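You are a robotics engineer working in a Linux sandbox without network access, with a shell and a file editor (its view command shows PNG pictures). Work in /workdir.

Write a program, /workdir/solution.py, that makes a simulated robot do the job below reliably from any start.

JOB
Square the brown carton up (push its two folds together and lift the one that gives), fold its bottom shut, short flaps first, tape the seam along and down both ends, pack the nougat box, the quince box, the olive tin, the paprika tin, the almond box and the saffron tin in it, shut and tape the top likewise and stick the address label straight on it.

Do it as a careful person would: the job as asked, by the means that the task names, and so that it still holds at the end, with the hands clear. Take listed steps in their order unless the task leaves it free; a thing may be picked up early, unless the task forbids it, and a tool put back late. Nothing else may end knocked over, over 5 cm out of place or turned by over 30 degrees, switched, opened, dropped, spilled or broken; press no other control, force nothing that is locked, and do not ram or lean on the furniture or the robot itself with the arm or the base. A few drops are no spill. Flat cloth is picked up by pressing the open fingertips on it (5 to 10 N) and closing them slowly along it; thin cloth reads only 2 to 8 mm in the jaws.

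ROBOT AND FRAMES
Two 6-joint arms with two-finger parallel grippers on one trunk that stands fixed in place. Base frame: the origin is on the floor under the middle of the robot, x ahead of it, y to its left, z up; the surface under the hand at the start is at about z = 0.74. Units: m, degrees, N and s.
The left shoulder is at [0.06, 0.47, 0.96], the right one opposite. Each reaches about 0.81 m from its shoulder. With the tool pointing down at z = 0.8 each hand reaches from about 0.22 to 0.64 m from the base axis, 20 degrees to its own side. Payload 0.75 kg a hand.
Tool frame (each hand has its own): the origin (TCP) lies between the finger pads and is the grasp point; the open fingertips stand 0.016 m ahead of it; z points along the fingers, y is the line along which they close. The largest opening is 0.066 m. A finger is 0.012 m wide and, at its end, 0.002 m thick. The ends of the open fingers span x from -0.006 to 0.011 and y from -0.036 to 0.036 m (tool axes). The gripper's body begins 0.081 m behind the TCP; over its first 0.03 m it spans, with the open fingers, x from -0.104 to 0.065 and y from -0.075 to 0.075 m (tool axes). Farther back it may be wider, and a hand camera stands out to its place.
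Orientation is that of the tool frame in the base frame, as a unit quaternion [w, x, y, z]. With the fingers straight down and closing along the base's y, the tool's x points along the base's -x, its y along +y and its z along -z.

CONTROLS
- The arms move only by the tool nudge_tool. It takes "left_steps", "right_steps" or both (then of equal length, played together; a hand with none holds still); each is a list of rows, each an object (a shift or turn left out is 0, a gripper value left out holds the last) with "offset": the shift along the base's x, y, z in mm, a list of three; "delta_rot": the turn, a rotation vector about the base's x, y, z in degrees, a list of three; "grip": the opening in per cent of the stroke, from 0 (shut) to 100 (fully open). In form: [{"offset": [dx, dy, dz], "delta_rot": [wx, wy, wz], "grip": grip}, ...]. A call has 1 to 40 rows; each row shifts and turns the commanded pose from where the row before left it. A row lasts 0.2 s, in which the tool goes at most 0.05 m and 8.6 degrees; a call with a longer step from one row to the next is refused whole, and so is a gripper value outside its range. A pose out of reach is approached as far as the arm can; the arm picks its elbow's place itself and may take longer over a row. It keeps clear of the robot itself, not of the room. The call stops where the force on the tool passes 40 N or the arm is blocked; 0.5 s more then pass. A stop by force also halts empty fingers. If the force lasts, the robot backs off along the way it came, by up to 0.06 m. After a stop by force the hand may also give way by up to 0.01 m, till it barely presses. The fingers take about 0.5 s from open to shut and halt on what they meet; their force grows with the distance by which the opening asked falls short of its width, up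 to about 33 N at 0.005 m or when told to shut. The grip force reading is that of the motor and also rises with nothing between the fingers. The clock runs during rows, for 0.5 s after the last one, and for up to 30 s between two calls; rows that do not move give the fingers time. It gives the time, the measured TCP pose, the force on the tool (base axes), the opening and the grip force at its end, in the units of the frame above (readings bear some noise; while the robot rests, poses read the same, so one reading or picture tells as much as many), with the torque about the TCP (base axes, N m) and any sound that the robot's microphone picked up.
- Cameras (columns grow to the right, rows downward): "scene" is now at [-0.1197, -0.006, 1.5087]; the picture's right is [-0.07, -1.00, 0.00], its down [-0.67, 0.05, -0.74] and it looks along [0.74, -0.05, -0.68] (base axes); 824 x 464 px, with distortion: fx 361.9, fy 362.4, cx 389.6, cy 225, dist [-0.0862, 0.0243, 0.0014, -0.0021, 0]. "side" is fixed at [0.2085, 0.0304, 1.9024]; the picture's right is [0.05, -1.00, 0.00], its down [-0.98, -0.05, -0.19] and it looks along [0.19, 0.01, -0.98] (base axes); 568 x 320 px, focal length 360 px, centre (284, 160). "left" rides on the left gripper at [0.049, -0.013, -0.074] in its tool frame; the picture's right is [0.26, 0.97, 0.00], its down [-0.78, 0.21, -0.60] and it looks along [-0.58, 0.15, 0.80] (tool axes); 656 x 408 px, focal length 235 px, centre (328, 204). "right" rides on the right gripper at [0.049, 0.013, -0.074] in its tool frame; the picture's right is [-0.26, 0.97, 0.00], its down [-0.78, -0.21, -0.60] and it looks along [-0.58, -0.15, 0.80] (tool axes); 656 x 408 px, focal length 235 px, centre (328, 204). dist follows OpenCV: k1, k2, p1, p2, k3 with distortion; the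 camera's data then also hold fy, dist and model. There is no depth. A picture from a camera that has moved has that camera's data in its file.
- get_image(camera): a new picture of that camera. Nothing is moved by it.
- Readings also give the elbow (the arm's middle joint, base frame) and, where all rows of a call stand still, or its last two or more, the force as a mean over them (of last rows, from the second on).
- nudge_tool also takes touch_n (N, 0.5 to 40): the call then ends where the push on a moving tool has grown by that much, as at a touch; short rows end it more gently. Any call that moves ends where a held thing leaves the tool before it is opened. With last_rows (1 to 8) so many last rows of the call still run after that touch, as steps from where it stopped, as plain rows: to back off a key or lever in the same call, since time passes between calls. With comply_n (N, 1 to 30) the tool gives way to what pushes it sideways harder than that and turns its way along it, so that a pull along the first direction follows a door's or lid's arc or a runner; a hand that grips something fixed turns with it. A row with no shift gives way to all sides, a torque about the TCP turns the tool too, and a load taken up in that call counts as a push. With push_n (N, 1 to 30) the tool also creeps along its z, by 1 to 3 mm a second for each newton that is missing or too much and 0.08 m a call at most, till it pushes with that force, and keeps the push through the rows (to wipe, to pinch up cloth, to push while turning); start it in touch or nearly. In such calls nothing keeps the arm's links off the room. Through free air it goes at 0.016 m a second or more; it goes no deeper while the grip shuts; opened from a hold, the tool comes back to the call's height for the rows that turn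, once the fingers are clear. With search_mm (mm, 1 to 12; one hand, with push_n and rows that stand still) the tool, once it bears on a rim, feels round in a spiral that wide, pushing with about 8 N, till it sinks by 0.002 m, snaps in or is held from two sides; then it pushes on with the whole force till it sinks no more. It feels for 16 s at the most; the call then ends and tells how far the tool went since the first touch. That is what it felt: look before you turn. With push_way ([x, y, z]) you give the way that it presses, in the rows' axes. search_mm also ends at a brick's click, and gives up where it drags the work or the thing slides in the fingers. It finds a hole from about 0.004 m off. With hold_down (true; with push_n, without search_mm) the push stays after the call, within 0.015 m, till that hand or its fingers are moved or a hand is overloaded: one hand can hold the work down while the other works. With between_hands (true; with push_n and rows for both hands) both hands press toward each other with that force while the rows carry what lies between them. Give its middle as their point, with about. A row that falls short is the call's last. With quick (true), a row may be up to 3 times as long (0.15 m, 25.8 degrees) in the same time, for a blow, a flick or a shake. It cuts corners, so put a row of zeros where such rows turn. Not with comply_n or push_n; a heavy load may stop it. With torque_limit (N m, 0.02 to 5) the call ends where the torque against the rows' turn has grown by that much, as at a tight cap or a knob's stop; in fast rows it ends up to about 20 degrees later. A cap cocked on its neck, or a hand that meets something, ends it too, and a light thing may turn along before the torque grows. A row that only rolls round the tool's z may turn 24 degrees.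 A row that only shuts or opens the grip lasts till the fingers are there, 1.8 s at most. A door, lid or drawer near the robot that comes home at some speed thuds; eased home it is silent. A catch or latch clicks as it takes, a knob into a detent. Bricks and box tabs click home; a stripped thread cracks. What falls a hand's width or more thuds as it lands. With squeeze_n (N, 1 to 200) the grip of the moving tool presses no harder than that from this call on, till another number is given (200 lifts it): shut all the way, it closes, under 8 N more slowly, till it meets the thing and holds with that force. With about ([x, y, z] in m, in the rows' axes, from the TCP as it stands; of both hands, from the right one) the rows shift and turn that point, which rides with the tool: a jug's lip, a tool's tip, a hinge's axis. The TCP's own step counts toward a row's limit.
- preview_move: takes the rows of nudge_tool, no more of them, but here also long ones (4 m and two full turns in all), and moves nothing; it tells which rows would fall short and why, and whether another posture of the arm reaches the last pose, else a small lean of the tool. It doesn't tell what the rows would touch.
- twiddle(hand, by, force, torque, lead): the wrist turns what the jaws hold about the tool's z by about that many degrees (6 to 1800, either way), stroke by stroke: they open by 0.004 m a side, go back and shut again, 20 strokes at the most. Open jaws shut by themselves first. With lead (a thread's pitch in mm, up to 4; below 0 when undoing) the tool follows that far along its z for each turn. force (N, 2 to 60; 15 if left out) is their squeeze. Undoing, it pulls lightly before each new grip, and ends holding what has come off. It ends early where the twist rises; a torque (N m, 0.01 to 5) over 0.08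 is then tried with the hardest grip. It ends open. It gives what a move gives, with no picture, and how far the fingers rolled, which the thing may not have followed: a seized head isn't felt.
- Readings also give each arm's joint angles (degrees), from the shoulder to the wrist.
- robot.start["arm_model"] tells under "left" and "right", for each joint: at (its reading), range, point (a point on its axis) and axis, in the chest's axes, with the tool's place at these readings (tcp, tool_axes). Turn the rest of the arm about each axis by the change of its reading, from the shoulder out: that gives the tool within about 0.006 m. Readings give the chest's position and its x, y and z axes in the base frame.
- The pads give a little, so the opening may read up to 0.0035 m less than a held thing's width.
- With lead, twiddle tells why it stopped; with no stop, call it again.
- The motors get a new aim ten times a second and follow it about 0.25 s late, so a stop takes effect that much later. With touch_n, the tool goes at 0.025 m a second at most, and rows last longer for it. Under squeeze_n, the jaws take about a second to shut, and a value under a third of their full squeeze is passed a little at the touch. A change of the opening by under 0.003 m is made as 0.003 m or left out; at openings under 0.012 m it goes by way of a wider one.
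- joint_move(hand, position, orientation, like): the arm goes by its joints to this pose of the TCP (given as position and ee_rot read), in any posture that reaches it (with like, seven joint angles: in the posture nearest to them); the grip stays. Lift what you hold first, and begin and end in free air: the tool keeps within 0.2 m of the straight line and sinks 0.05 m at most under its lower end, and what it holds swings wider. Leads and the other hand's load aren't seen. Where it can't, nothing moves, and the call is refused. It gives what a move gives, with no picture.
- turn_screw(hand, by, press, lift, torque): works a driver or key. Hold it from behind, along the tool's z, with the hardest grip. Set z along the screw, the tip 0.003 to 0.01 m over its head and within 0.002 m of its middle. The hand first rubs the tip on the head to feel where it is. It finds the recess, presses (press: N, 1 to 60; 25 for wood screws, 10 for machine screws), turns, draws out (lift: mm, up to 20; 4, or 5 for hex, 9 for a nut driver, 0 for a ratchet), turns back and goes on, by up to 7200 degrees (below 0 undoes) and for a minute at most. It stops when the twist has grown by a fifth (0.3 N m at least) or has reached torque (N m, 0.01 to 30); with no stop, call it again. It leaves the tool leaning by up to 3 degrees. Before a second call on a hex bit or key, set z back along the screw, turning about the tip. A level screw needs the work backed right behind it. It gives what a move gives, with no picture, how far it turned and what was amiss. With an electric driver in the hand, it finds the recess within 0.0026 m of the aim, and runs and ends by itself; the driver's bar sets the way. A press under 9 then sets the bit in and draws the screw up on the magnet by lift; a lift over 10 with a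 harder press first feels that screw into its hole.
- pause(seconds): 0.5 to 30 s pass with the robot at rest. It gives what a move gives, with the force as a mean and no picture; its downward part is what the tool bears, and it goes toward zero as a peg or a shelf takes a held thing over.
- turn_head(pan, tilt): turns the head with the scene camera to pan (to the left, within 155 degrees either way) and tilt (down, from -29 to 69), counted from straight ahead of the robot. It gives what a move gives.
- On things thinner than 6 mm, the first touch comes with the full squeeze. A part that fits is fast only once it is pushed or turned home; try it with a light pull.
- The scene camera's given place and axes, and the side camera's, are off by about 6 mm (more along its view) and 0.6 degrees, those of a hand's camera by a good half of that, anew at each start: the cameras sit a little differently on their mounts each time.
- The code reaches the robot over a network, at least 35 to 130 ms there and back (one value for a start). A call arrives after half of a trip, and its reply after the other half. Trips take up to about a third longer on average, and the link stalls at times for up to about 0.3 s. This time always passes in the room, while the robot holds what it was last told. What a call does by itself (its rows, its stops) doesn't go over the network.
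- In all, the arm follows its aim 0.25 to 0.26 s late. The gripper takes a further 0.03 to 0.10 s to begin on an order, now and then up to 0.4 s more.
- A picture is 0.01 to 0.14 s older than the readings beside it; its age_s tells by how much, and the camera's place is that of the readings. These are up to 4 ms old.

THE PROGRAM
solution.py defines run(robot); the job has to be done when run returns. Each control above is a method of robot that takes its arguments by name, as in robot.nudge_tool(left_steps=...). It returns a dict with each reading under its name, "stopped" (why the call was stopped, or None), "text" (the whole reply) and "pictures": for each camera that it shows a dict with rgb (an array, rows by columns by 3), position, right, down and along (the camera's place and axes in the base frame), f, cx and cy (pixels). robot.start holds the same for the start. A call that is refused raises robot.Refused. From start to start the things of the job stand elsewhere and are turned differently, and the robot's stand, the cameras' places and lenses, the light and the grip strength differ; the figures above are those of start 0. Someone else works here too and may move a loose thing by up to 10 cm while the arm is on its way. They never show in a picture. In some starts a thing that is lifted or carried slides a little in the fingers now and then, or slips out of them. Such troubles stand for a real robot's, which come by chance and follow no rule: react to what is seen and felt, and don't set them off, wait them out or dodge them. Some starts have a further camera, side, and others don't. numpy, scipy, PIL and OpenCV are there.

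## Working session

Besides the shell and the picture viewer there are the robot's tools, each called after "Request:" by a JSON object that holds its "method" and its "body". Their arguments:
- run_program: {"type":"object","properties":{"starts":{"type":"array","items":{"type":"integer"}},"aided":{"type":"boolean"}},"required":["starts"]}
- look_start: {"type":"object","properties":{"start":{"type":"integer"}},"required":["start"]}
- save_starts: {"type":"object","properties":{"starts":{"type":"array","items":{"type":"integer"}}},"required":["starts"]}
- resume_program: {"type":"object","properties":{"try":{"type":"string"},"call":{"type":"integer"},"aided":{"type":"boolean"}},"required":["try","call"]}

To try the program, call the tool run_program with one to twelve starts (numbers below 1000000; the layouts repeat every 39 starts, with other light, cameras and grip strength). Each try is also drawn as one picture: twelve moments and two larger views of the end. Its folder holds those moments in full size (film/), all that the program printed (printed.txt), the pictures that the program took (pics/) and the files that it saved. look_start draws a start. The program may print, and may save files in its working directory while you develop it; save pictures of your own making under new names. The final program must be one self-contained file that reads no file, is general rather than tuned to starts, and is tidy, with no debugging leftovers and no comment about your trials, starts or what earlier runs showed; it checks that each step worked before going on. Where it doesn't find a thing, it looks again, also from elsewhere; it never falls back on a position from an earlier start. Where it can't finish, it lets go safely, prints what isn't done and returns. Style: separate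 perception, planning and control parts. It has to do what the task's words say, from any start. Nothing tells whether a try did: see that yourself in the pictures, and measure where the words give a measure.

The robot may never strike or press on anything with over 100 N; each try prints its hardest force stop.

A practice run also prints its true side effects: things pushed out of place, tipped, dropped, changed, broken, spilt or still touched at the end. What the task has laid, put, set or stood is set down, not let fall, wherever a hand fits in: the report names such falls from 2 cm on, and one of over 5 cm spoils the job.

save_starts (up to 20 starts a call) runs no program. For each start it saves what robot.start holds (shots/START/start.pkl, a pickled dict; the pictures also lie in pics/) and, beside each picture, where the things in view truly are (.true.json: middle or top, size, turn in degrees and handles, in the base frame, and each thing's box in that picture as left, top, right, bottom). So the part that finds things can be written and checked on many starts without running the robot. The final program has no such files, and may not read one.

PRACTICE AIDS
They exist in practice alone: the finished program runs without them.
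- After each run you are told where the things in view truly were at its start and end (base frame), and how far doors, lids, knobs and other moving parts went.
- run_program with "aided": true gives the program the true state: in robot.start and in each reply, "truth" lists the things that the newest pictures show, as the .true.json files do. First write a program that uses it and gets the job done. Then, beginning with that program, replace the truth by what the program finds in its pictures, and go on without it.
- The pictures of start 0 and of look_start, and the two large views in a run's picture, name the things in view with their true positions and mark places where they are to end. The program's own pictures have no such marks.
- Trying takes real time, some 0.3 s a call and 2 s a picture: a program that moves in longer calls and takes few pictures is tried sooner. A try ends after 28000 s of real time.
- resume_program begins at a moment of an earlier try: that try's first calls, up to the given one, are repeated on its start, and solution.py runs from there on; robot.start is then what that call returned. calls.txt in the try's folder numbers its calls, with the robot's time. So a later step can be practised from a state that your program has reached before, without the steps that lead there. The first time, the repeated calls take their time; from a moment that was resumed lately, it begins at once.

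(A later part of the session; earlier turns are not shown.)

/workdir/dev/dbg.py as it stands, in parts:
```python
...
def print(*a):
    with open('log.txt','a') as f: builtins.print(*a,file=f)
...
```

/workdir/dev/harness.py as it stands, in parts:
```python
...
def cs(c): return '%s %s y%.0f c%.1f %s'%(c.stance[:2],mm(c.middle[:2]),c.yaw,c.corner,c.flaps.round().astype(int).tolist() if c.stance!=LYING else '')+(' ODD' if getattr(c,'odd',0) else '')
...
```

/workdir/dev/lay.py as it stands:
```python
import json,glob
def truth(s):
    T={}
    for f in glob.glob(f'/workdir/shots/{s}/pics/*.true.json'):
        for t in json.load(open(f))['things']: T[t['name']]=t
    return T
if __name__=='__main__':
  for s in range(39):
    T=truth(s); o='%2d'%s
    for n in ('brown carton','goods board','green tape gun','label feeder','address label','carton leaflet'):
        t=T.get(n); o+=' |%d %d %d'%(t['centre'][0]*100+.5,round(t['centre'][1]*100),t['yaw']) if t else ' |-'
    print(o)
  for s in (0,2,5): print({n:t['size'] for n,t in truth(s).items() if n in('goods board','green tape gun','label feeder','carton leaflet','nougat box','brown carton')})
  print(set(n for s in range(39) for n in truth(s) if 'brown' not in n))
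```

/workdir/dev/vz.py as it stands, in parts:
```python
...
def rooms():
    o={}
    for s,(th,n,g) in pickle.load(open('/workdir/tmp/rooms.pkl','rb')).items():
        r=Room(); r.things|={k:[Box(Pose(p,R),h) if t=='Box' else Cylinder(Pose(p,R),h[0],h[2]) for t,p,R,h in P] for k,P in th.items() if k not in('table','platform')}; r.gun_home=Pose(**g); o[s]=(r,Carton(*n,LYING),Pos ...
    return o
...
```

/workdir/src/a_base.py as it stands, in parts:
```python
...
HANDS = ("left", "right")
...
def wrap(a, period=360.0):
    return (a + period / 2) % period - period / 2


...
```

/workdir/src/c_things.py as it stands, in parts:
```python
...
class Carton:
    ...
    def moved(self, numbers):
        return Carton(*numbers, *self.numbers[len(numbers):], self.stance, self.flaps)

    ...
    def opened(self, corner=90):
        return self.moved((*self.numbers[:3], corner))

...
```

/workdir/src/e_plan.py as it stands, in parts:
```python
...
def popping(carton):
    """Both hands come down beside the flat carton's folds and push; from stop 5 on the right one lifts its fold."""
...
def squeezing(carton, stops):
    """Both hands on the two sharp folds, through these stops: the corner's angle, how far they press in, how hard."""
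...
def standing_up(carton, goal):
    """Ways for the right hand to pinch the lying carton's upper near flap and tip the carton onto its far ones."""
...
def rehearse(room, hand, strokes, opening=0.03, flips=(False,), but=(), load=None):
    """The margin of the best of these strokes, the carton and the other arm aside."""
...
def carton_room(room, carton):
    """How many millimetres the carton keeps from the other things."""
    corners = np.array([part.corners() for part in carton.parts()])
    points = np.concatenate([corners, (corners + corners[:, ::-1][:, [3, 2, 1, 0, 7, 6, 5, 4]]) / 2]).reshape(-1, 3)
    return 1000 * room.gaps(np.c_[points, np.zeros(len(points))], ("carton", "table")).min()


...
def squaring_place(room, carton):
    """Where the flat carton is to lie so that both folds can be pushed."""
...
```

```bash
cd /workdir && cat src/f_ctrl.py && cat dev/harness.py
```

```text
# ======================================================================================
# Control: soft arms with friction, aimed so that they come to rest where wanted
# ======================================================================================

FRICTION_BAND = vec(0.27, 0.28, 0.33, 0.17, 0.17, 0.39)
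COMPLIANCE = vec(0.8, 0.26, 0.27, 1.0, 0.45, 3.0)  # degrees per N m
ROWS_PER_CALL = 40
WRIST_BEND = 12
NO_PUSH = np.zeros(6)


class Arm:
    """What is known of one arm: its readings, their zero errors, and what it was last told."""

    def __init__(self, hand, reply):
        self.hand = hand
        self.zero = np.zeros(6)
        self.read(reply)
        self.resync()

    def read(self, reply):
        h = self.hand
        coarse = np.delete(np.array(reply[h + "_joint angles"], float), 2)
        fine = inverse(h, told_tool(h, reply), coarse)
        self.q = fine if fine is not None and np.abs(fine - coarse).max() < 0.15 else coarse
        self.force = np.array(reply[h + "_ft_force"], float)
        self.torque = np.array(reply[h + "_ft_torque"], float)
        self.opening = reply[h + "_gripper_width"]

    def resync(self):
        """Takes the arm's present place for the one that is wanted."""
        self.wanted = self.q.copy()
        self.way = np.zeros(6)
        self.aim = self.q - self.sag(self.q)
        self.push, self.extra = NO_PUSH, np.zeros(6)
        self.doubt = 1.0

    @property
    def pose(self):
        return forward(self.hand, self.q + self.zero)

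    @property
    def goal(self):
        return forward(self.hand, self.wanted + self.zero)

    @property
    def shortfall(self):
        return self.goal.p - self.pose.p

    @property
    def twist(self):
        """The torque about the tool's z, which has little friction in it."""
        return self.torque @ self.pose.R[:, 2]

    @property
    def blocked(self):
        """Whether the tool feels more than friction explains."""
        return norm(self.force + self.push[:3]) > 11

    def sag(self, q):
        """How far the arm's weight bends each joint."""
        tool, elbow, wrist, axes = arm_chain(self.hand, q)
        middle = wrist + 0.1 * tool.R[:, 2]
        shoulder = SHOULDER[self.hand]

        def lever(joint, origin, point):
            return cross(axes[joint], point - origin)[2]

        return -vec(0, 1.9 * lever(1, shoulder, elbow) + 1.7 * lever(1, shoulder, middle),
                    2.0 * lever(2, elbow, middle), 5.3 * lever(3, wrist, middle), 3.0 * lever(4, wrist, middle), 0)

    def give(self, q, push):
        """How far each joint yields while the tool exerts this force and torque."""
        tool, elbow, wrist, axes = arm_chain(self.hand, q)
        origins = (SHOULDER[self.hand], SHOULDER[self.hand], elbow, wrist, wrist, wrist)
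        return COMPLIANCE * [axis @ (cross(tool.p - o, push[:3]) + push[3:]) for axis, o in zip(axes, origins)]

    def joints_along(self, poses):
        path, q = [], self.wanted + self.zero
        for pose in poses:
            q = inverse(self.hand, pose, q)
            if joint_margin(q) < -2:
                raise Failure(f"the {self.hand} arm does not reach {pose.p.round(3)}")
            path.append(q - self.zero)
        return path

    def row_to(self, q):
        """The row that brings the joints to q, ahead of them by their friction, sag and load."""
        q = np.clip(q, JOINT_RANGE[:, 0] + 1, JOINT_RANGE[:, 1] - 1)
        sag = self.sag(q)
        self.way = np.clip(self.way + (q - self.wanted) / 0.1, -1, 1)
        aim = q - sag + self.way * (FRICTION_BAND + 0.45 * np.abs(sag)) + self.give(q, self.push) + self.extra
        aim = np.clip(aim, JOINT_RANGE[:, 0] - 1, JOINT_RANGE[:, 1] + 1)
        old, new = forward(self.hand, self.aim), forward(self.hand, aim)
        self.wanted, self.aim = q, aim
        return {"offset": ((new.p - old.p) * 1000).tolist(), "delta_rot": to_rotvec(new.R @ old.R.T).tolist()}

    def learn(self, gain):
        """In free air, what is left between wanted and read tells where the aim truly is."""
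        if self.blocked:
            return
        self.aim = self.aim + max(gain, self.doubt) * np.clip(self.q - self.wanted, -3, 3)
        self.doubt *= 0.5


class Body:
    """Moves both arms through true poses."""

    def __init__(self, robot):
        self.robot = robot
        self.arms = {h: Arm(h, robot.start) for h in HANDS}
        self.left, self.right = self.arms["left"], self.arms["right"]
        self.reply = robot.start

    def take(self, reply):
        self.reply = reply
        for arm in self.arms.values():
            arm.read(reply)
        return reply

    def send(self, rows, **options):
        """Plays rows; False if a force or an obstacle stopped them."""
        count = len(next(iter(rows.values())))
        for first in range(0, count, ROWS_PER_CALL):
            steps = {h + "_steps": r[first:first + ROWS_PER_CALL] for h, r in rows.items()}
            reply = self.take(self.robot.nudge_tool(**steps, **options))
            if reply["stopped"]:
                break
        return self.followed(reply, rows)

    def move(self, paths, push=None, step=0.032, turn=6.0, **options):
        """paths: for each hand a pose or a list of poses, passed in step with the other hand's.

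        push: for each hand what the tool is to exert there (likewise one or a list); else it stays.
        """
        def listed(item):
            return item if isinstance(item, list) else [item]

        stops = {h: listed(p) for h, p in paths.items()}
        pushes = {h: [np.r_[f, 0, 0, 0][:6] for f in listed((push or {}).get(h, self.arms[h].push))] for h in paths}
        last = {h: (self.arms[h].goal, self.arms[h].push) for h in paths}
        poses, loads = {h: [] for h in paths}, {h: [] for h in paths}
        for i in range(max(map(len, [*stops.values(), *pushes.values()]))):
            ahead = {h: (stops[h][min(i, len(stops[h]) - 1)], pushes[h][min(i, len(pushes[h]) - 1)]) for h in paths}
            gaps = np.array([(*last[h][0].gap(ahead[h][0]), norm(ahead[h][1] - last[h][1])) for h in paths])
            count = max(1, int(np.ceil((gaps / (step, turn, 4.0)).max() - 1e-6)))
            for h, part in itertools.product(paths, np.arange(1, count + 1) / count):
                poses[h].append(last[h][0].towards(ahead[h][0], part))
                loads[h].append(last[h][1] + (ahead[h][1] - last[h][1]) * part)
            last = ahead
        return self.play({h: self.arms[h].joints_along(poses[h]) for h in paths}, loads, **options)

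    def play(self, joints, loads=None, grip=None, free=True, rest=0, **options):
        """free: the move ends in free air, so that what contact added to the aim is dropped."""
        rows = {h: [] for h in joints}
        for h, path in joints.items():
            arm = self.arms[h]
            for i, q in enumerate(path):
                arm.push = loads[h][i] if loads else arm.push
                arm.extra = arm.extra * (1 - free / min(3 - min(i, 2), len(path) - i))
                rows[h].append(arm.row_to(q))
            rows[h] += [{} for _ in range(rest)]
        rows = within_limits(rows)
        for h, opening in (grip or {}).items():
            rows[h][0]["grip"] = float(np.clip(opening / 0.066 * 100, 0, 100))
        done = self.send(rows, **options)
        if done and free:
            for h in joints:
                self.arms[h].learn(0.35)
        return done

    def insist(self, *hands, gain=1.0, limit=2.0):
        """Against something springy: leads the aim further by what the joints still lack."""
        for h in hands:
            arm = self.arms[h]
            arm.extra = arm.extra + gain * np.clip(arm.wanted - arm.q, -limit, limit)
        return self.play({h: [self.arms[h].wanted] for h in hands}, free=False)

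    def travel(self, routes, **options):
        """Goes by the joints through a list of true joint angles for each hand."""
        paths = {}
        for h, stops in routes.items():
            arm, paths[h] = self.arms[h], []
            start = arm.wanted
            for end in np.array(stops) - arm.zero:
                if start[4] * end[4] < 0:
                    middle = start + (end - start) * np.clip(start[4] / (start[4] - end[4]), 0.3, 0.7)
                    middle[4] = np.sign(start[4]) * WRIST_BEND
                    if not (self.play({h: paths[h] + joint_path(h, start, middle)}) and self.bend_over(h)):
                        return False
                    start, paths[h] = arm.wanted, []
                start, paths[h] = end, paths[h] + joint_path(h, start, end)
        count = max(map(len, paths.values()))
        return self.play({h: path + path[-1:] * (count - len(path)) for h, path in paths.items()}, **options)

    def bend_over(self, hand):
        """Bends the wrist through straight to its other side, which rows cannot be trusted to do."""
        arm = self.arms[hand]
        arm.row_to(arm.wanted * vec(1, 1, 1, 1, -1, 1))
        aim = forward(hand, arm.aim)
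        try:
            reply = self.robot.joint_move(hand=hand, position=aim.p.tolist(), like=np.insert(arm.aim, 2, 0).tolist(),
                                          orientation=np.roll(Rotation.from_matrix(aim.R).as_quat(), 1).tolist())
        except self.robot.Refused:
            arm.resync()
            return False
        return self.followed(self.take(reply), [hand])

    def followed(self, reply, hands):
        """Whether the arms did as told; if not, they go on from where they are."""
        astray = any(abs(self.arms[h].q[3] - self.arms[h].wanted[3]) > 60 for h in hands)
        if not (astray or reply["stopped"] or any("out of reach" in key for key in reply)):
            return True
        for h, arm in self.arms.items():
            arm.doubt = 1.0
            if h in hands:
                arm.resync()
            elif norm(arm.force) < norm(arm.force + arm.push[:3]) - 3:  # the stop has taken this hand's push away too
                arm.aim = arm.q.copy()
                self.play({h: [arm.wanted]}, free=False)
        return False

    def settle(self, *hands, tolerance=0.0012, tries=3):
        """Takes out what friction has left of the last move."""
        for _ in range(tries):
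            rows = {}
            for h in hands:
                arm = self.arms[h]
                if norm(arm.shortfall) > tolerance and not arm.blocked:
                    miss = arm.wanted - arm.q
                    arm.way = np.where(np.abs(miss) > 0.08, np.sign(miss), arm.way)
                    rows[h] = [arm.row_to(arm.wanted)]
            if not rows or not self.send(within_limits(rows)):
                return
            for h in rows:
                self.arms[h].learn(0.7)

    def grip(self, hand, opening, **options):
        self.send({hand: [{"grip": float(np.clip(opening / 0.066 * 100, 0, 100))}]}, **options)
        return self.arms[hand].opening


def within_limits(rows):
    """Splits rows that are longer than the robot allows."""
    out = {h: [] for h in rows}
    for together in zip(*rows.values()):
        size = max(max(norm(r.get("offset", 0)) / 49, norm(r.get("delta_rot", 0)) / 8.4) for r in together)
        parts = max(1, int(np.ceil(size)))
        for h, row in zip(rows, together):
            out[h] += [{key: [x / parts for x in value] for key, value in row.items()} for _ in range(parts)]
    return out



# ---------------------------------------------------------------- development harness
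import builtins, pickle, time, glob, copy, traceback, sys, os
np.set_printoptions(precision=1, suppress=True, linewidth=200)
def log(*a):
    with open('log.txt','a') as f: builtins.print(*a,file=f)
def mm(v): return (np.asarray(v)*1000).round().astype(int).tolist()
def _panels(th,fl):
    e=vec(cosd(th),0,sind(th)); n=vec(-sind(th),0,cosd(th)); A=vec(-.105,0,.0035); B=vec(.105,0,.0035)
    W={'front':((A+B)/2-Z*.002,Z,.049),'back':((A+B)/2+e*.14+Z*.002,-Z,.049),'left':(A+e*.07+n*.002,-n,.045),'right':(B+e*.07-n*.002,n,.045)}; o={}
    for k,(c,inw,h) in W.items():
        o['brown carton' if k=='front' else f'brown carton {k} wall']=c
        for s,nm in ((-1,'bottom'),(1,'top')):
            nm=f'brown carton {k} {nm} flap'; a=fl.get(nm,0); o[nm]=c+s*Y*h+.035*(s*Y*cosd(a)+inw*sind(a))
    return o
_TH=[0]
def true_carton(T,like,off=0*Z):
    fl={n:t['now'] for n,t in T.items() if 'flap' in n}
    ths=[t['now'] if 'back' not in n else 180-t['now'] for n,t in T.items() if n.endswith('wall')]; th=_TH[0]=ths[0] if ths else _TH[0] or (180-like.corner if like.stance==UPRIGHT else like.corner); P=_panels(th,fl)
    ns=[n for n in P if n in T]
    if len(ns)<3 and like.stance==UPRIGHT and 'brown carton' in T and 'brown carton inside' in T and abs(T['brown carton']['centre'][2]-.79)<.004:
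        f=vec(*T['brown carton']['centre']); d=unit((T['brown carton inside']['top']-f)*(1,1,0)); y=T['brown carton']['yaw']; w=cross(Z,heading(y)); y+=180*(w@d<0)
        c=Carton(*(f+cross(Z,heading(y))*.072+off)[:2],y,180-th if ths else like.corner,UPRIGHT,[fl.get(f'brown carton {k} top flap',np.nan) for k in ('right','back','left','front')]).facing(like.yaw)
        c.seen=~np.isnan(c.flaps); c.flaps=np.where(c.seen,c.flaps,like.flaps); c.odd=False; return c
    if len(ns)<3: return None
    A=np.array([P[n] for n in ns]); B=np.array([T[n]['centre'] for n in ns]); R=Rotation.align_vectors(B-B.mean(0),A-A.mean(0))[0].as_matrix(); K=Pose(B.mean(0)-R@A.mean(0),R)
    m=K@(vec(0,0,.0035)+.07*vec(cosd(th),0,sind(th)))+off; yaw=atan2d(R[1,0],R[0,0])
    if abs(R[2,1])<.7: c=Carton(*m[:2],like.yaw+wrap(yaw-like.yaw),th,LYING,like.flaps*0); c.odd=abs(R[2,2])<.99; return c
    up=R[2,1]>0; end='top' if up else 'bottom'; order=('right','front','left','back') if up else ('right','back','left','front')
    c=Carton(*m[:2],yaw,180-th if up else th,UPRIGHT if up else ON_FLAPS,[fl.get(f'brown carton {k} {end} flap',np.nan) for k in order]).facing(like.yaw)
    c.seen=~np.isnan(c.flaps); c.flaps=np.where(c.seen,c.flaps,like.flaps); c.odd=abs(R[2,1])<.995 or abs(m[2]-c.middle[2])>.004; return c
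def true_gun(t,off=0*Z):
    from scipy.optimize import least_squares
    c=np.array(t['centre'])+off; d=np.array(t['handles'][0])+off-c; way=unit(d*(1,1,0)); p=atan2d(d[2],norm(d[:2]))+10.7
    nose,up=-way*cosd(p)-Z*sind(p),Z*cosd(p)-way*sind(p); R0=np.column_stack([nose,up,cross(nose,up)]) if t['tilt']>45 else rot_z(t['yaw'])
    def f(w):
        R=from_rotvec(w)@R0; return np.r_[(R@vec(-.093,-.0175,0)-d)/.0006,(np.degrees(np.arccos(np.clip(R[2,2],-1,1)))-t['tilt'])/.3,wrap(atan2d(R[1,0],R[0,0])-t['yaw'])/.3]
    R=from_rotvec(least_squares(f,np.zeros(3)+.01).x)@R0; return Pose(c-R@GUN_CENTRE,R)
def gs(g,c): d=g.p-c.top; return 'al %d sd %d up %d p %.0f roll %.0f yaw %.0f'%(*mm([-d@c.u,d@c.w,d[2]]),atan2d(-g.R[2,0],g.R[2,1]),np.degrees(np.arcsin(g.R[2,2])),np.degrees(np.arcsin(-g.R[:,2]@c.u)))
def grip_error(g,tool): e=(tool@GUN_GRIP.inverse()).inverse()@g; return 'shift %s turn %s'%(mm(e@GUN_GRIP.p-GUN_GRIP.p),to_rotvec(e.R).round())
def cs(c): return '%s %s y%.0f c%.1f %s'%(c.stance[:2],mm(c.middle[:2]),c.yaw,c.corner,c.flaps.round().astype(int).tolist() if c.stance!=LYING else '')+(' ODD' if getattr(c,'odd',0) else '')
def _flat(o):
    if isinstance(o,(Pose,Box,Carton,Arm,Room,Eyes)): return ('@',type(o).__name__,_flat(o.__dict__))
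    if isinstance(o,dict): return {k:_flat(v) for k,v in o.items()}
    if isinstance(o,list): return [_flat(v) for v in o]
    return copy.deepcopy(o)
def _unflat(o):
    if isinstance(o,tuple) and o and isinstance(o[0],str) and o[0]=='@': x=object.__new__(globals()[o[1]]); x.__dict__.update(_unflat(o[2])); return x
    if isinstance(o,dict): return {k:_unflat(v) for k,v in o.items()}
    if isinstance(o,list): return [_unflat(v) for v in o]
    return o
class Spy:
    def __init__(s,robot): s.r=robot; s.start=robot.start; s.Refused=robot.Refused; s.T={}; s.n=0; s.t=robot.start.get('time_s',0)
    def __getattr__(s,name):
        def call(**k):
            r=getattr(s.r,name)(**k); s.n+=1; s.t=r.get('time_s',s.t); s.last=r
            if name=='get_image': s.T={t['name']:t for t in r.get('truth') or []}
            odd=[k[:60] for k in r if 'reach' in k]
            if r.get('stopped') or odd or r.get('sound'): log('  !%d t%d'%(s.n,s.t),sys._getframe(1).f_code.co_name,(r.get('stopped') or '')[:75],*odd,r.get('sound') or '',r.get('left_ft_force'),r.get('right_ft_force'))
            return r
        return call
class DevJob(Job):
    def __init__(s,robot):
        if 'left_position' not in robot.start: robot.start=robot.pause(seconds=.5)
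        spy=Spy(robot); s.V=[]; s.snaps={}; s.off=0*Z; s.done=0
        if RESUME:
            C=[(_unflat(pickle.load(open(f'/workdir/runs/{r}/snaps.pkl','rb'))[n]),n) for r,n in (RESUME if isinstance(RESUME,list) else [RESUME])]; s.robot=spy; s.body=Body(spy)
            snap,spy.n=min(C,key=lambda c:abs(c[0].get('t',0)-spy.t)*.1*('t' in c[0])+sum(norm(c[0]['arms'][h].q-s.body.arms[h].q) for h in HANDS)); s.taken=dict.fromkeys(HANDS); s.piles=dict(EMPTY); s.__dict__.update(snap); s.room.gun_home=snap.get('gun_home') or s.room.gun_home; s.gun_found=snap.get('gun_found') or s.room.gun_home
            s.body.arms=s.arms; s.body.left,s.body.right=s.arms['left'],s.arms['right']; s.body.take(robot.start)
        else: Job.__init__(s,spy)
    def snap(s,name):
        s.t=s.robot.t
        s.snaps[s.robot.n]=_flat({k:v for k,v in s.__dict__.items() if k not in('robot','body','V','W','snaps','overview')}); log('== %s call %d t%d'%(name,s.robot.n,s.robot.t))
    def look(s,name='scene',hiding=HANDS):
        v=Job.look(s,name,hiding); s.seen=s.robot.T; s.W=getattr(s,'W',[])[-3:]+[v]
        s.V.append(dict(name=name,n=s.robot.n,by=[sys._getframe(i).f_code.co_name for i in range(1,5)],pic=dict(v.picture,rgb=cv2.imencode('.png',v.picture['rgb'])[1]),T=s.robot.T,off=s.off,
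            **_flat(dict(pose=v.pose,balls=np.concatenate([s.balls(h) for h in hiding]),tools={h:a.pose for h,a in s.arms.items()},carton=s.carton,gun=s.gun,label=s.label,goods=s.goods,grip=getattr(s,'grip',None)))))
        return v
    def say(s,*hs): log('  t%d'%s.robot.t,sys._getframe(2).f_code.co_name,*[f"{h[0]}:{mm(s.arms[h].pose.p)} sh{mm(s.arms[h].shortfall)} F{s.arms[h].force.round().astype(int).tolist()} w{s.arms[h].opening*1000:.1f}" for h in hs])
    def work(s,strokes,*a,**k):
        ok=Job.work(s,strokes,*a,**k)
        if getattr(s,'P',None) is not None: s.P.append(' '.join('%d/%d'%tuple(mm([(t-s.carton.middle)@s.carton.u,t[2]-TABLE])) for t in (s.arms[h].pose@vec(BACK_EDGE,0,TIP) for h in HANDS))+';')
        if VERBOSE>3: s.look(); c=true_carton(s.seen,s.carton,s.off); log('  now',s.robot.n,c and cs(c))
        if VERBOSE>2: s.say(*strokes)
        return ok
    def hold(s,t):
        Job.hold(s,t)
        if VERBOSE>1: s.say(*HANDS); s.look(); c=true_carton(s.seen,s.carton,s.off); log('  held',c and cs(c))
    def pop_open(s):
        s.P=[]; Job.pop_open(s); P=s.P; s.P=None; s.look(); c=true_carton(s.seen,s.carton,s.off)
        if not c or c.corner<20: log('  POP',cs(s.carton),'->',c and cs(c),*P)
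    def find_the_rest(s,view):
        t=[t for t in (true_carton(v['T'],s.carton) for v in s.V[-8:]) if t]; t=t and t[-1]
        if t: s.off=(s.carton.middle-t.middle)*(1,1,0); log('flat',cs(s.carton),'true',cs(t),'zero',s.eyes.zero('left'),s.eyes.zero('right'))
        Job.find_the_rest(s,view)
    def judge(s,old,what):
        t=true_carton(s.seen,s.carton.with_flaps(dict(enumerate(old.flaps))),s.off) if s.seen else None; c=s.carton
        if t is None: log('  %s %d ?'%(what,s.robot.n),cs(c)); return None
        bad=norm(t.middle-c.middle)>.005 or abs(t.yaw-c.yaw)>3 or abs(t.corner-c.corner)>3.5 or np.abs(t.flaps-c.flaps).max()>12
        if bad or VERBOSE or t.odd or norm(t.middle-old.middle)>.012: log('  %s %d'%(what,s.robot.n),cs(t),*(['!!VISION',cs(c)] if bad else ['d',mm((c.middle-t.middle)[:2]),'%.1f %.1f'%(c.yaw-t.yaw,c.corner-t.corner)]))
        if bad and TRUTH: s.note_carton(t); return norm(t.middle-old.middle)
    def see_carton(s,*a,**k):
        old=s.carton; t0=time.process_time()
        try: r=Job.see_carton(s,*a,**k)
        except Failure:
            if not (TRUTH and s.seen): raise
            log('  !!LOST'); r=0
        s.V[-1]['args']=(a,k); r2=s.judge(old,sys._getframe(1).f_code.co_name)
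        return r if r2 is None else r2
    def see_gun_in_hand(s,*a):
        try: Job.see_gun_in_hand(s,*a)
        finally:
            t=s.seen.get('green tape gun'); arm=s.arms['right']; g=arm.pose@s.grip.inverse(); t=t and true_gun(t,s.off)
            if VERBOSE>1 or t and norm(t.p-g.p)>.008 or sys.exc_info()[0]: log('   gun %d'%s.robot.n,gs(g,s.carton),'| true',t and gs(t,s.carton),t and grip_error(t,arm.pose),'w%.1f'%(arm.opening*1000),sys.exc_info()[1] or '')
    def roll(s,leg,lead=0,**k):
        Job.roll(s,leg,lead,**k)
        if VERBOSE>1 and lead: log('   ',leg,'lead %.1f t6 %.2f'%(lead*1000,s.arms['right'].twist),gs(s.arms['right'].pose@s.grip.inverse(),s.carton))
        if VERBOSE>2 and lead:
            s.look(); t=s.seen.get('green tape gun'); c=true_carton(s.seen,s.carton,s.off); log('      true',t and gs(true_gun(t,s.off),c or s.carton),c and cs(c))
    def press_on(s,*a):
        if VERBOSE>1: log('    free t6 %.2f'%s.arms['right'].twist)
        return Job.press_on(s,*a)
    def is_taped(s):
        n=len(s.V); r=Job.is_taped(s); c=s.carton; W=s.W[-(len(s.V)-n):]
        log('  taped',r,'lid %.2f near %.2f'%(tape_on_lid(c,W[0]),tape_on_end(c,W[0],NEAR)),'far %.2f'%tape_on_end(c,W[1],FAR) if len(W)>1 else ''); return r
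    def see_which(s,*a): r=Job.see_which(s,*a); s.judge(a[0],'which'); return r
    def see_lying_carton(s): old=s.carton; Job.see_lying_carton(s); s.judge(old,'lying')
    def check(s,name,centre,yaw,period):
        t=getattr(s,'seen',{}).get(name)
        if not t: return None
        d=centre-t['centre']-s.off; a=wrap(yaw-t['yaw'],period); bad=norm(d[:2])>.007 or abs(a)>6
        if s.done and (bad or VERBOSE) or norm(d[:2])>.02: log('  %s %d'%(name,s.robot.n),'!!VISION' if bad else '',mm(d),round(a),'tilt',t['tilt'])
        return (np.array(t['centre'])+s.off,yaw-a) if bad and TRUTH else None
    def note_gun(s,g):
        if sys._getframe(1).f_code.co_name!='put_gun_down':
            t=s.check('green tape gun',g@GUN_CENTRE,yaw_of(g),360)
            if t: g=lying_gun((*t[0][:2],t[1]))
        Job.note_gun(s,g)
    def note_feeder(s,p):
        t=s.check('address label',p[0].pose.p,yaw_of(p[0].pose)-90,180); Job.note_feeder(s,feeder_parts((*t[0][:2],t[1]+90)) if t else p)
    def note_goods(s,n,b):
        t=s.check(n,b.pose.p,yaw_of(b.pose),180); Job.note_goods(s,n,Box(Pose(t[0],rot_z(t[1])),b.half) if t else b)
def run(robot):
    job=DevJob(robot); t0=time.process_time()
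    try:
        steps=job.steps()
        while job.done<min(len(steps),UNTIL):
            job.snap(steps[job.done][0]); steps[job.done][1](); job.done+=1
        job.snap('end')
    except Exception: log(traceback.format_exc(limit=-4).replace('^','').replace('~','')); job.let_go()
    finally:
        log('cpu %d'%(time.process_time()-t0)); pickle.dump(job.V,open('views.pkl','wb')); pickle.dump(job.snaps,open('snaps.pkl','wb'))
```

```bash
cd /workdir && ls runs | tail -15 && cat tmp/j9.py && grep -h "POP" runs/10[0-4]*/log.txt | cut -c1-260 | head -20; sed -n 1,212p src/a_base.py | grep -n "^def \|^class \|^[A-Z_]* =" 
```

```text
101_start113
102_start105
103_start107
104_start114
104_start115
104_start116
104_start117
104_start118
104_start119
104_start120
104_start121
104_start122
104_start123
104_start124
104_start125
from vz import *
from multiprocessing import Pool
def one(d):
    r=os.path.basename(d); o=[]
    for v in views(r):
        if v['by'][0]=='pop_open':
            e=v['carton']; w=mkview(v); t=true_carton(v['T'],e,v['off'])
            g=Carton(*(e.middle-e.u*.02*(1-cosd(45)))[:2],e.yaw,45,LYING); c,b=find_carton(g,w,.03); f,bf=find_carton(e,w,.03)
            o.append('%s %d true %s | open %s %.2f flat %.2f'%(r[9:],v['n'],t and cs(t),cs(c),b,bf)+' '+' '.join('%d/%d'%tuple(mm([(p-e.middle)@e.u,p[2]-TABLE])) for p in (v['tools'][h]@vec(BACK_EDGE,0,TIP) for h in HANDS)))
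    return o
for o in sum(Pool().map(one,sorted(glob.glob('runs/%s_*'%sys.argv[1]))),[]): print(o)
  POP ly [461, -10] y-92 c3.0  -> ly [469, 1] y-89 c2.0  ODD -174/15 171/9; -160/13 167/23; -155/17 155/100;
  POP ly [422, -2] y-78 c2.3  -> ly [426, 14] y-76 c2.1  ODD -172/9 172/8; -169/10 170/20; -168/11 168/32; -168/11 167/43; -166/11 165/55; -152/19 151/101;
  POP ly [423, 0] y-79 c2.3  -> ly [430, 6] y-79 c2.0  ODD -173/6 170/6; -174/6 170/16; -174/5 168/30; -173/5 168/42; -173/6 167/54; -173/6 165/67; -173/6 162/80; -169/7 161/101;
  POP ly [450, -15] y-78 c2.1  -> ly [452, -4] y-78 c2.1  ODD -173/7 171/9; -173/8 171/22; -168/10 169/33; -168/11 168/44; -167/11 165/57; -157/17 155/103;
15:HANDS = ("left", "right")
18:class Failure(Exception):
22:def vec(*values):
26:def norm(v):
30:def unit(v):
34:def cross(a, b):
38:def cosd(a):
42:def sind(a):
46:def atan2d(y, x):
50:def wrap(a, period=360.0):
54:def heading(yaw):
58:def rot_x(a):
63:def rot_y(a):
68:def rot_z(a):
73:def from_rotvec(w):
77:def to_rotvec(R):
81:def rot(axis, angle):
85:def frame(z, y=None, x=None):
95:class Pose:
127:SHOULDER = {"left": vec(0.06, 0.47, 0.96), "right": vec(0.06, -0.47, 0.96)}
128:MIRROR = {"left": -1, "right": 1}
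129:JOINT_RANGE = np.array([[-175, 175], [-104, 70], [2, 178], [-175, 175], [-105, 126], [-175, 175]], float)
130:JOINT_SLACK = vec(0, 0, 0, 0, 0, 7)  # a roll that falls so far short does no harm
131:WRIST_TO_TOOL = np.array([[0, 0, 1], [0, 1, 0], [-1, 0, 0]], float)
132:TIP = 0.016
133:DOWN = frame(-Z, y=Y)
136:def arm_chain(hand, q):
150:def forward(hand, q):
154:def inverse(hand, pose, near=None):
173:def flip(q):
178:def joint_path(hand, start, end):
186:def joint_margin(q):
192:def at_tips(point, R, ahead=TIP):
198:def hand_balls(opening):
207:def arm_balls(hand, q, opening, load=None):
```

```bash
cd /workdir && sed -n 1,215p src/c_things.py
```

```text
# ======================================================================================
# Perception: the things of the job
# ======================================================================================

LYING, ON_FLAPS, UPRIGHT = "lying", "on its flaps", "upright"
LENGTH, WIDTH, HEIGHT, CARD, FLAP = 0.21, 0.14, 0.096, 0.004, 0.071
FAR, LEFT, NEAR, RIGHT = range(4)


def brown(view):
    return view.tint(32, 8, 0.24, 0.62)


def card(view):
    """Once the carton stands open, the faces that look up may be bleached, and its shadow is brownish too."""
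    return view.tint(34, 9, np.interp(view.value, (0.35, 0.6), (0.3, 0.16)), 0.64)


class Carton:
    """The carton as a tube: x along its long walls, z toward the end that is being worked on.

    corner is the angle between the walls; flaps tells how far those of that end are folded in.
    """

    def __init__(self, x, y, yaw, corner, stance, flaps=(0, 0, 0, 0)):
        self.numbers, self.stance, self.flaps = vec(x, y, yaw, corner), stance, np.array(flaps, float)
        self.yaw, self.corner, self.u = yaw, corner, heading(yaw)
        self.w = cross(Z, self.u)
        if stance == LYING:
            self.pose = Pose(vec(x, y, TABLE + CARD + WIDTH / 2 * sind(corner)), frame(-self.w, x=self.u))
        else:
            self.pose = Pose(vec(x, y, TABLE + HEIGHT / 2 + (FLAP if stance == ON_FLAPS else CARD / 2)), rot_z(yaw))
        self.middle = self.pose.p
        self.top = self.middle + Z * (HEIGHT + CARD) / 2

    def moved(self, numbers):
        return Carton(*numbers, *self.numbers[len(numbers):], self.stance, self.flaps)

    def gap(self, other):
        """How far the other is from it, a turn counting by the way of its corners."""
        return norm(other.numbers[:2] - self.numbers[:2]) + 0.002 * abs(other.yaw - self.yaw)

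    def opened(self, corner=90):
        return self.moved((*self.numbers[:3], corner))

    def with_flaps(self, angles):
        return Carton(*self.numbers, self.stance, [angles.get(side, old) for side, old in enumerate(self.flaps)])

    def facing(self, yaw):
        """The same standing carton, with its x the way that is nearer to yaw."""
        halves = round((yaw - self.yaw) / 180)
        return Carton(*self.numbers + (0, 0, 180 * halves, 0), self.stance, np.roll(self.flaps, 2 * halves))

    def wall(self, side):
        """The middle of a wall, with its y outward."""
        slant = heading(self.corner)
        centre, along = (slant * WIDTH / 2, X) if side % 2 else (X * LENGTH / 2, -slant)
        sign = 1 if side < 2 else -1
        out = cross(Z, along)
        return self.pose @ Pose(sign * (centre + out * CARD / 2), np.column_stack([sign * along, sign * out, Z]))

    def hinge(self, side, end=1):
        """The middle of a flap's crease, with its y outward and its z along the unfolded flap."""
        return self.wall(side) @ Pose(Z * end * (HEIGHT / 2 - (0 if side % 2 else CARD)), np.diag([end, 1.0, end]))

    def flap(self, side, angle, end=1):
        pose = self.hinge(side, end) @ Pose(np.zeros(3), rot_x(angle)) @ Pose(Z * (FLAP + 0.001) / 2, np.eye(3))
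        return Box(pose, ((LENGTH if side % 2 else WIDTH) / 2 - 0.0025, CARD / 2, (FLAP - 0.001) / 2))

    def parts(self):
        """The four flaps of the working end, the walls, and the other flaps."""
        return ([self.flap(side, self.flaps[side]) for side in range(4)]
                + [Box(self.wall(side), ((LENGTH if side % 2 else WIDTH) / 2, CARD / 2, HEIGHT / 2)) for side in range(4)]
                + ([self.flap(side, 90, -1) for side in (LEFT, RIGHT)] if self.stance == UPRIGHT else
                   [self.flap(side, 0, -1) for side in range(4)]))

    def model(self, numbers):
        return self.moved(numbers).parts()


def find_flat_carton(view):
    """The flat carton anywhere before the robot, and how sure that is."""
    flat = Carton(0.42, 0.05, 0, 2, LYING)
    rough, _ = match(view, brown(view), flat.model, flat.middle, 0.25, range(-180, 0, 6), 0.006)
    place, backing = fit(flat.model, rough, (0.02, 0.02, 6), [view], brown, (8, 5, 3))
    return flat.moved(place), backing


def by_its_creases(flat, views):
    """The flat carton turned so that its x points to the fold that gives, as the slots of its upper side tell."""
    def darkness(carton, view):
        uv = view.project(carton.pose @ np.array([(-0.035 + dx, 0.004, z) for dx in (-0.012, -0.002, 0, 0.002, 0.012)
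                                                  for z in (-0.1, -0.085, -0.07, 0.07, 0.085, 0.1)])).reshape(5, -1, 2)
        shade = sample(view.rgb.mean(2), uv)
        return ((np.minimum(shade[0], shade[4]) - shade[1:4].min(0)) * sample(view.clear, uv).min(0)).sum()

    return max((flat, flat.moved(flat.numbers + (0, 0, 180, 0))), key=lambda c: sum(darkness(c, view) for view in views))


def evidence(carton, view, tint):
    """How much of this carton's edges the view shows, less what it lacks; edges that coincide count once."""
    outline = Outline(carton.parts(), view).search(2, tint)
    _, cell, crowd = np.unique(np.int32(outline.uv // 3), axis=0, return_inverse=True, return_counts=True)
    return ((np.minimum(outline.strength, 0.6) * np.exp(-outline.offset ** 2 / 2.5) - 0.12) / crowd[cell.ravel()]).sum()


def wrong_shade(carton, view, side):
    """How much brighter or darker a flap shows than its slope allows: the light comes from above."""
    parts, eye = carton.parts(), view.pose.p
    flap = parts[side]
    face = flap.pose.R[:, 1] * np.sign((eye - flap.pose.p) @ flap.pose.R[:, 1])
    points = flap.pose @ (flap.half * [(x, 0, z) for x in np.linspace(-0.8, 0.8, 7) for z in (-0.5, 0, 0.5)]) + face * 0.003
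    uv = view.project(points)[None]
    seen = ~np.any([part.blocks(eye, points) for part in parts], axis=0) & (sample(view.clear, uv)[0] > 0.99)
    shade = np.median(sample(view.value, uv)[0, seen]) if seen.sum() > 3 else np.nan
    return np.nan_to_num(np.clip(abs(shade - 0.33 - 0.45 * max(face[2], 0)) - 0.08, 0, 0.2))


def find_carton(expected, view, radius, flaps=None):
    """The carton within radius of where it is expected, and how sure that is.

    flaps: for each side whose flap may have moved, the least and the greatest angle.
    """
    colour = brown if expected.corner < 15 else card
    tint, flaps, turn = colour(view), flaps or {}, min(90, 15 + 400 * radius)
    place, _ = match(view, tint, expected.model, expected.middle, radius, expected.yaw + np.arange(-turn, turn + 1, 4), 0.004)
    x, _ = fit(expected.model, np.r_[place, expected.corner], (0.008, 0.008, 4, 3), [view], colour, (6, 4, 3))
    carton = expected.moved(x)
    spread = np.r_[0.004, 0.004, 2, 3, [5 if side in flaps else 2 for side in range(4)]]
    for _ in range(2 if flaps else 1):
        for side, (least, most) in flaps.items():
            carton = max((carton.with_flaps({side: a}) for a in np.arange(most, least - 1, -4)),
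                         key=lambda c: evidence(c, view, tint) - 50 * wrong_shade(c, view, side)
                         - min(0.1 * abs(c.flaps[side] - expected.flaps[side]), 3))
        x, backing = fit(lambda x: Carton(*x[:4], expected.stance, x[4:]).parts(), np.r_[carton.numbers, carton.flaps],
                         spread, [view], colour, (3, 2, 2), prior=np.r_[carton.numbers[:3], expected.corner, carton.flaps])
        carton = Carton(*x[:4], expected.stance, x[4:])
    return carton, backing


def find_lying_carton(expected, view):
    """The carton on its side, however far it stands open."""
    def score(corner):
        guess = Carton(*expected.numbers[:3], corner, LYING)
        place, likeness = match(view, brown(view), guess.model, guess.middle, 0.1, guess.yaw + np.arange(-24, 25, 6), 0.005)
        return likeness, guess.moved(place)

    guesses = sorted(map(score, (2, 20, 40, 55, 70, 82, 91, 100)), key=lambda item: -item[0])
    return max((find_carton(guess, view, 0.01) for _, guess in guesses[:3]),
               key=lambda item: item[1] - min(0.015 * abs(item[0].corner - expected.corner), 0.1))


GOODS = {  # size, and hue, its tolerance and least saturation
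    "nougat box": ((0.100, 0.042, 0.024), None),
    "quince box": ((0.066, 0.046, 0.034), (29, 8, 0.54)),
    "olive tin": ((0.066, 0.044, 0.030), (92, 20, 0.25)),
    "paprika tin": ((0.050, 0.036, 0.040), (3, 10, 0.45)),
    "almond box": ((0.060, 0.040, 0.036), (-145, 15, 0.35)),
    "saffron tin": ((0.042, 0.034, 0.024), (50, 7, 0.55)),
}
BOARD = vec(0.2, 0.3, 0.01)


def lying_box(size, foot):
    """The model of a box that stands level; a fourth number, if any, raises it."""
    return lambda x: [Box(Pose(vec(x[0], x[1], foot + size[2] / 2 + sum(x[3:])), rot_z(x[2])), np.array(size) / 2)]


def pale_wood(view):
    return view.tint(41, 7, 0.12, 0.31)


def lettered_cream(view):
    """Pale, with dark lettering near."""
    stroke = disc(max(2, 0.007 * view.focal[0] / (view.pose.p[2] - TABLE)))
    paper = cv2.morphologyEx(view.rgb, cv2.MORPH_CLOSE, stroke)
    light = paper.max(2)
    pale = ramp((light - paper.min(2)) / (light + 0.03), 0.19, 0.11) * ramp(light, 0.6, 0.8)
    ink = ramp((paper - view.rgb).mean(2) / (light + 0.03), 0.08, 0.2) * cv2.erode(pale, disc(1))
    return np.float32(pale * ramp(cv2.blur(cv2.dilate(ink, stroke), (2 * len(stroke) - 1,) * 2), 0.05, 0.4))


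def goods_tint(name, view):
    colour = GOODS[name][1]
    return colour and view.tint(*colour)


def yaw_of(pose):
    return atan2d(pose.R[1, 0], pose.R[0, 0])


def find_goods(name, view, middle, radius, foot, size=None):
    """One of the goods as a box, and how sure that is."""
    size, tint = GOODS[name][0] if size is None else size, goods_tint(name, view)
    model = lying_box(size, foot)
    sought = lying_box((*size[:2], 0), foot + size[2]) if tint is None else model
    likeness, place = lettered_cream(view) if tint is None else tint, middle
    for span in (radius, 0.02):
        place, score = match(view, likeness, sought, vec(*place[:2], foot + size[2]), span, range(0, 180, 6), 0.002)
    place, backing = fit(model, place, (0.005, 0.005, 6), [view], lambda view: tint, (4, 3, 2))
    return model(place)[0], min(2 * score, 0.3 + backing)


def box_close_up(box, view, screens=()):
    """A box that is roughly known, by its edges alone: from near, glare takes its colours."""
    model = lying_box(2 * box.half, box.pose.p[2] - box.half[2])
    place, score = match_edges(view, model, vec(*box.pose.p[:2], yaw_of(box.pose)), 0.03, 88, screens)
    place, _ = fit(model, place, (0.003, 0.003, 4), [view], None, (3, 2), screens=screens)
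    return model(place)[0], score


def find_moved_goods(name, box, view, before, middle):
    """Where one of the goods has got to since the view before: its old place, if no other shows a change."""
    colour = GOODS[name][1]
```

```bash
cd /workdir && export PYTHONPATH=dev:tmp:$PYTHONPATH OMP_NUM_THREADS=1 && sed -n 186,212p src/a_base.py && grep -n "def rooms" -A14 dev/vz.py tmp/vz.py 2>/dev/null; ls runs/104_start119 runs/104_start119/film | head -30
```

```text
def joint_margin(q):
    if q is None:
        return -99.0
    return float((np.minimum(q - JOINT_RANGE[:, 0], JOINT_RANGE[:, 1] - q) + JOINT_SLACK).min())


def at_tips(point, R, ahead=TIP):
    """The tool's pose that has the middle between the fingertips at this point."""
    return Pose(point - R[:, 2] * ahead, R)


@functools.cache
def hand_balls(opening):
    """The hand as balls (x, y, z, radius) in the tool's axes."""
    fingers = [(0.0025, side * (opening / 2 + 0.7 * r - 0.004), z, r) for side in (-1, 1)
               for z, r in zip(np.linspace(0.009, -0.066, 8), np.linspace(0.008, 0.023, 8))]
    rail = [(0, y, -0.1, 0.027) for y in (-0.055, -0.025, 0.025, 0.055)]
    cameras = [(-0.078, 0, -0.105, 0.032), (-0.04, 0, -0.12, 0.022), (0.048, 0, -0.095, 0.021)]
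    return np.array(fingers + rail + cameras + [(0, 0, -0.135, 0.038), (0, 0, -0.175, 0.036)])


def arm_balls(hand, q, opening, load=None):
    """The hand, the balls of its load if any, and the arm's links."""
    tool, elbow, wrist, _ = arm_chain(hand, q)
    balls = hand_balls(round(opening, 3)) if load is None else np.r_[hand_balls(round(opening, 3)), load]
    links = np.r_[np.linspace(wrist, elbow, 8), np.linspace(elbow, SHOULDER[hand], 7)[1:]]
    return np.r_[np.c_[tool @ balls[:, :3], balls[:, 3]], np.c_[links, np.full(len(links), 0.045)]]
dev/vz.py:40:def rooms():
dev/vz.py-41-    o={}
dev/vz.py-42-    for s,(th,n,g) in pickle.load(open('/workdir/tmp/rooms.pkl','rb')).items():
dev/vz.py-43-        r=Room(); r.things|={k:[Box(Pose(p,R),h) if t=='Box' else Cylinder(Pose(p,R),h[0],h[2]) for t,p,R,h in P] for k,P in th.items() if k not in('table','platform')}; r.gun_home=Pose(**g); o[s]=(r,Carton(*n,LYING),Pose(**g))
dev/vz.py-44-    return o
dev/vz.py-45-exec(open('/workdir/dev/harness.py').read().split('class Spy')[0].replace("def log(","def _log("))
dev/vz.py-46-def views(run):
dev/vz.py-47-    V=pickle.load(open(f'/workdir/runs/{run}/views.pkl','rb'))
dev/vz.py-48-    for v in V: v.update(_unflat({k:v[k] for k in('pose','tools','carton','gun','label','goods','grip')}))
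dev/vz.py-49-    return V
dev/vz.py-50-def mkview(v):
dev/vz.py-51-    w=View(v['name'],dict(v['pic'],rgb=cv2.imdecode(v['pic']['rgb'],1))); w.pose=v['pose']; w.hide(v['balls']); return w
dev/vz.py-52-def snap(run,n): return _unflat(pickle.load(open(f'/workdir/runs/{run}/snaps.pkl','rb'))[n])
runs/104_start119:
calls.txt
film
film.png
log.txt
pics
printed.txt
snaps.pkl
solution.py
views.pkl

runs/104_start119/film:
00_0s.png
01_88s.png
02_137s.png
03_177s.png
04_284s.png
05_372s.png
06_452s.png
07_477s.png
08_561s.png
09_615s.png
10_647s.png
11_665s.png
```

```bash
cd /workdir && export PYTHONPATH=dev:tmp:$PYTHONPATH OMP_NUM_THREADS=1 && cat > tmp/m1.py <<'E'
from vz import *
from multiprocessing import Pool
R=rooms()
def marg(room,carton,c):
    o=[carton_room(room,c)]
    pop, squeeze = popping(c), squeezing(c, [(a, 0, 0) for a in (45, 90, 135)])
    for hand in HANDS:
        o.append(rehearse(room, hand, [pop[hand][1:4] + squeeze[hand]], 0.066, but=("table",)))
    o.append(4 + rehearse(room, "right", [stroke[:3] for stroke in standing_up(c.opened(), c.opened())]))
    return np.round(o).astype(int).tolist()
def one(k):
    room,c,g=R[k]; c=c.moved((*c.numbers[:2], wrap(c.yaw + 90) - 90)); goal=squaring_place(room,c)
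    return '%s %s %s -> %s %s'%(k,cs(c)[3:-6],round(carton_room(room,c)),cs(goal)[3:-6],marg(room,c,goal))
if __name__=='__main__':
    for o in Pool().map(one,sorted(R)): print(o)
E
time python tmp/m1.py
```

```text
0 [431, 13] y-74 46 -> [420, 40] y-80 [45, 15, 16, 38]
1 [441, -14] y-118 17 -> [420, -20] y-100 [24, 22, 12, 26]
2 [414, -62] y-89 5 -> [460, 0] y-100 [-4, 11, 19, 36]
3 [312, -78] y-119 -44 -> [440, 0] y-100 [16, 15, 13, 34]
4 [469, -107] y-86 20 -> [380, -100] y-100 [10, 9, 13, 12]
5 [408, -61] y-105 8 -> [400, -40] y-110 [8, 17, 5, 23]
6 [410, -78] y-123 31 -> [400, -60] y-100 [35, 17, 14, 23]
7 [471, -30] y-87 -1 -> [420, -20] y-90 [29, 24, 12, 29]
8 [435, 28] y-9 5 -> [360, 0] y-90 [45, 16, 18, 5]
9 [437, 21] y-92 37 -> [437, 21] y-92 [37, 27, 12, 36]
10 [469, -63] y-94 5 -> [360, -60] y-90 [12, 11, 14, 5]
11 [460, 5] y-80 13 -> [380, 0] y-90 [20, 15, 11, 19]
12 [419, -23] y-123 -1 -> [400, -20] y-100 [20, 24, 14, 23]
13 [441, -77] y-76 44 -> [420, -40] y-80 [45, 14, 26, 37]
14 [441, 2] y-98 0 -> [400, 0] y-90 [49, 21, 19, 24]
15 [413, 108] y-70 25 -> [380, 120] y-100 [23, 28, 14, 12]
16 [439, 66] y-104 2 -> [400, 80] y-80 [34, 14, 13, 28]
17 [397, -4] y-91 2 -> [380, 40] y-100 [49, 28, 13, 12]
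18 [442, -92] y-111 20 -> [420, -40] y-100 [37, 15, 16, 26]
19 [460, 8] y-95 -2 -> [420, 20] y-90 [29, 24, 14, 29]
20 [413, 101] y-256 31 -> [420, 40] y-100 [75, 25, 17, 26]
21 [440, -43] y-81 6 -> [400, -20] y-90 [35, 21, 19, 24]
22 [436, 3] y-108 0 -> [400, 20] y-100 [40, 26, 12, 23]
23 [361, -2] y-116 11 -> [380, 20] y-100 [15, 17, 12, 12]
24 [439, -50] y-105 13 -> [439, -50] y-105 [13, 14, 14, 32]
25 [457, 10] y-72 1 -> [380, 0] y-100 [1, 14, 12, 12]
26 [383, -64] y-117 16 -> [400, -60] y-100 [26, 12, 14, 23]
27 [423, 4] y-115 -1 -> [400, 0] y-100 [20, 25, 14, 23]
28 [442, -64] y-96 7 -> [380, -40] y-100 [20, 20, 11, 12]
29 [392, 91] y-120 25 -> [400, 40] y-100 [52, 27, 15, 23]
30 [423, -21] y-87 51 -> [420, 0] y-90 [63, 24, 21, 29]
31 [343, -21] y-96 29 -> [380, -20] y-100 [13, 22, 11, 12]
32 [457, -1] y-112 2 -> [380, 0] y-100 [65, 27, 12, 12]
33 [414, -36] y-65 5 -> [440, -20] y-90 [9, 16, 14, 39]
34 [462, 15] y-61 22 -> [420, 40] y-80 [22, 15, 10, 38]
35 [377, 136] y-76 20 -> [380, 120] y-100 [23, 16, 14, 12]
36 [432, -108] y-87 1 -> [360, -100] y-100 [9, 8, 11, 0]
37 [387, 12] y-102 18 -> [387, 12] y-102 [18, 26, 11, 17]
38 [368, 115] y-64 15 -> [380, 40] y-80 [65, 11, 22, 24]
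real	0m11.185s
user	0m17.992s
sys	0m0.190s
```

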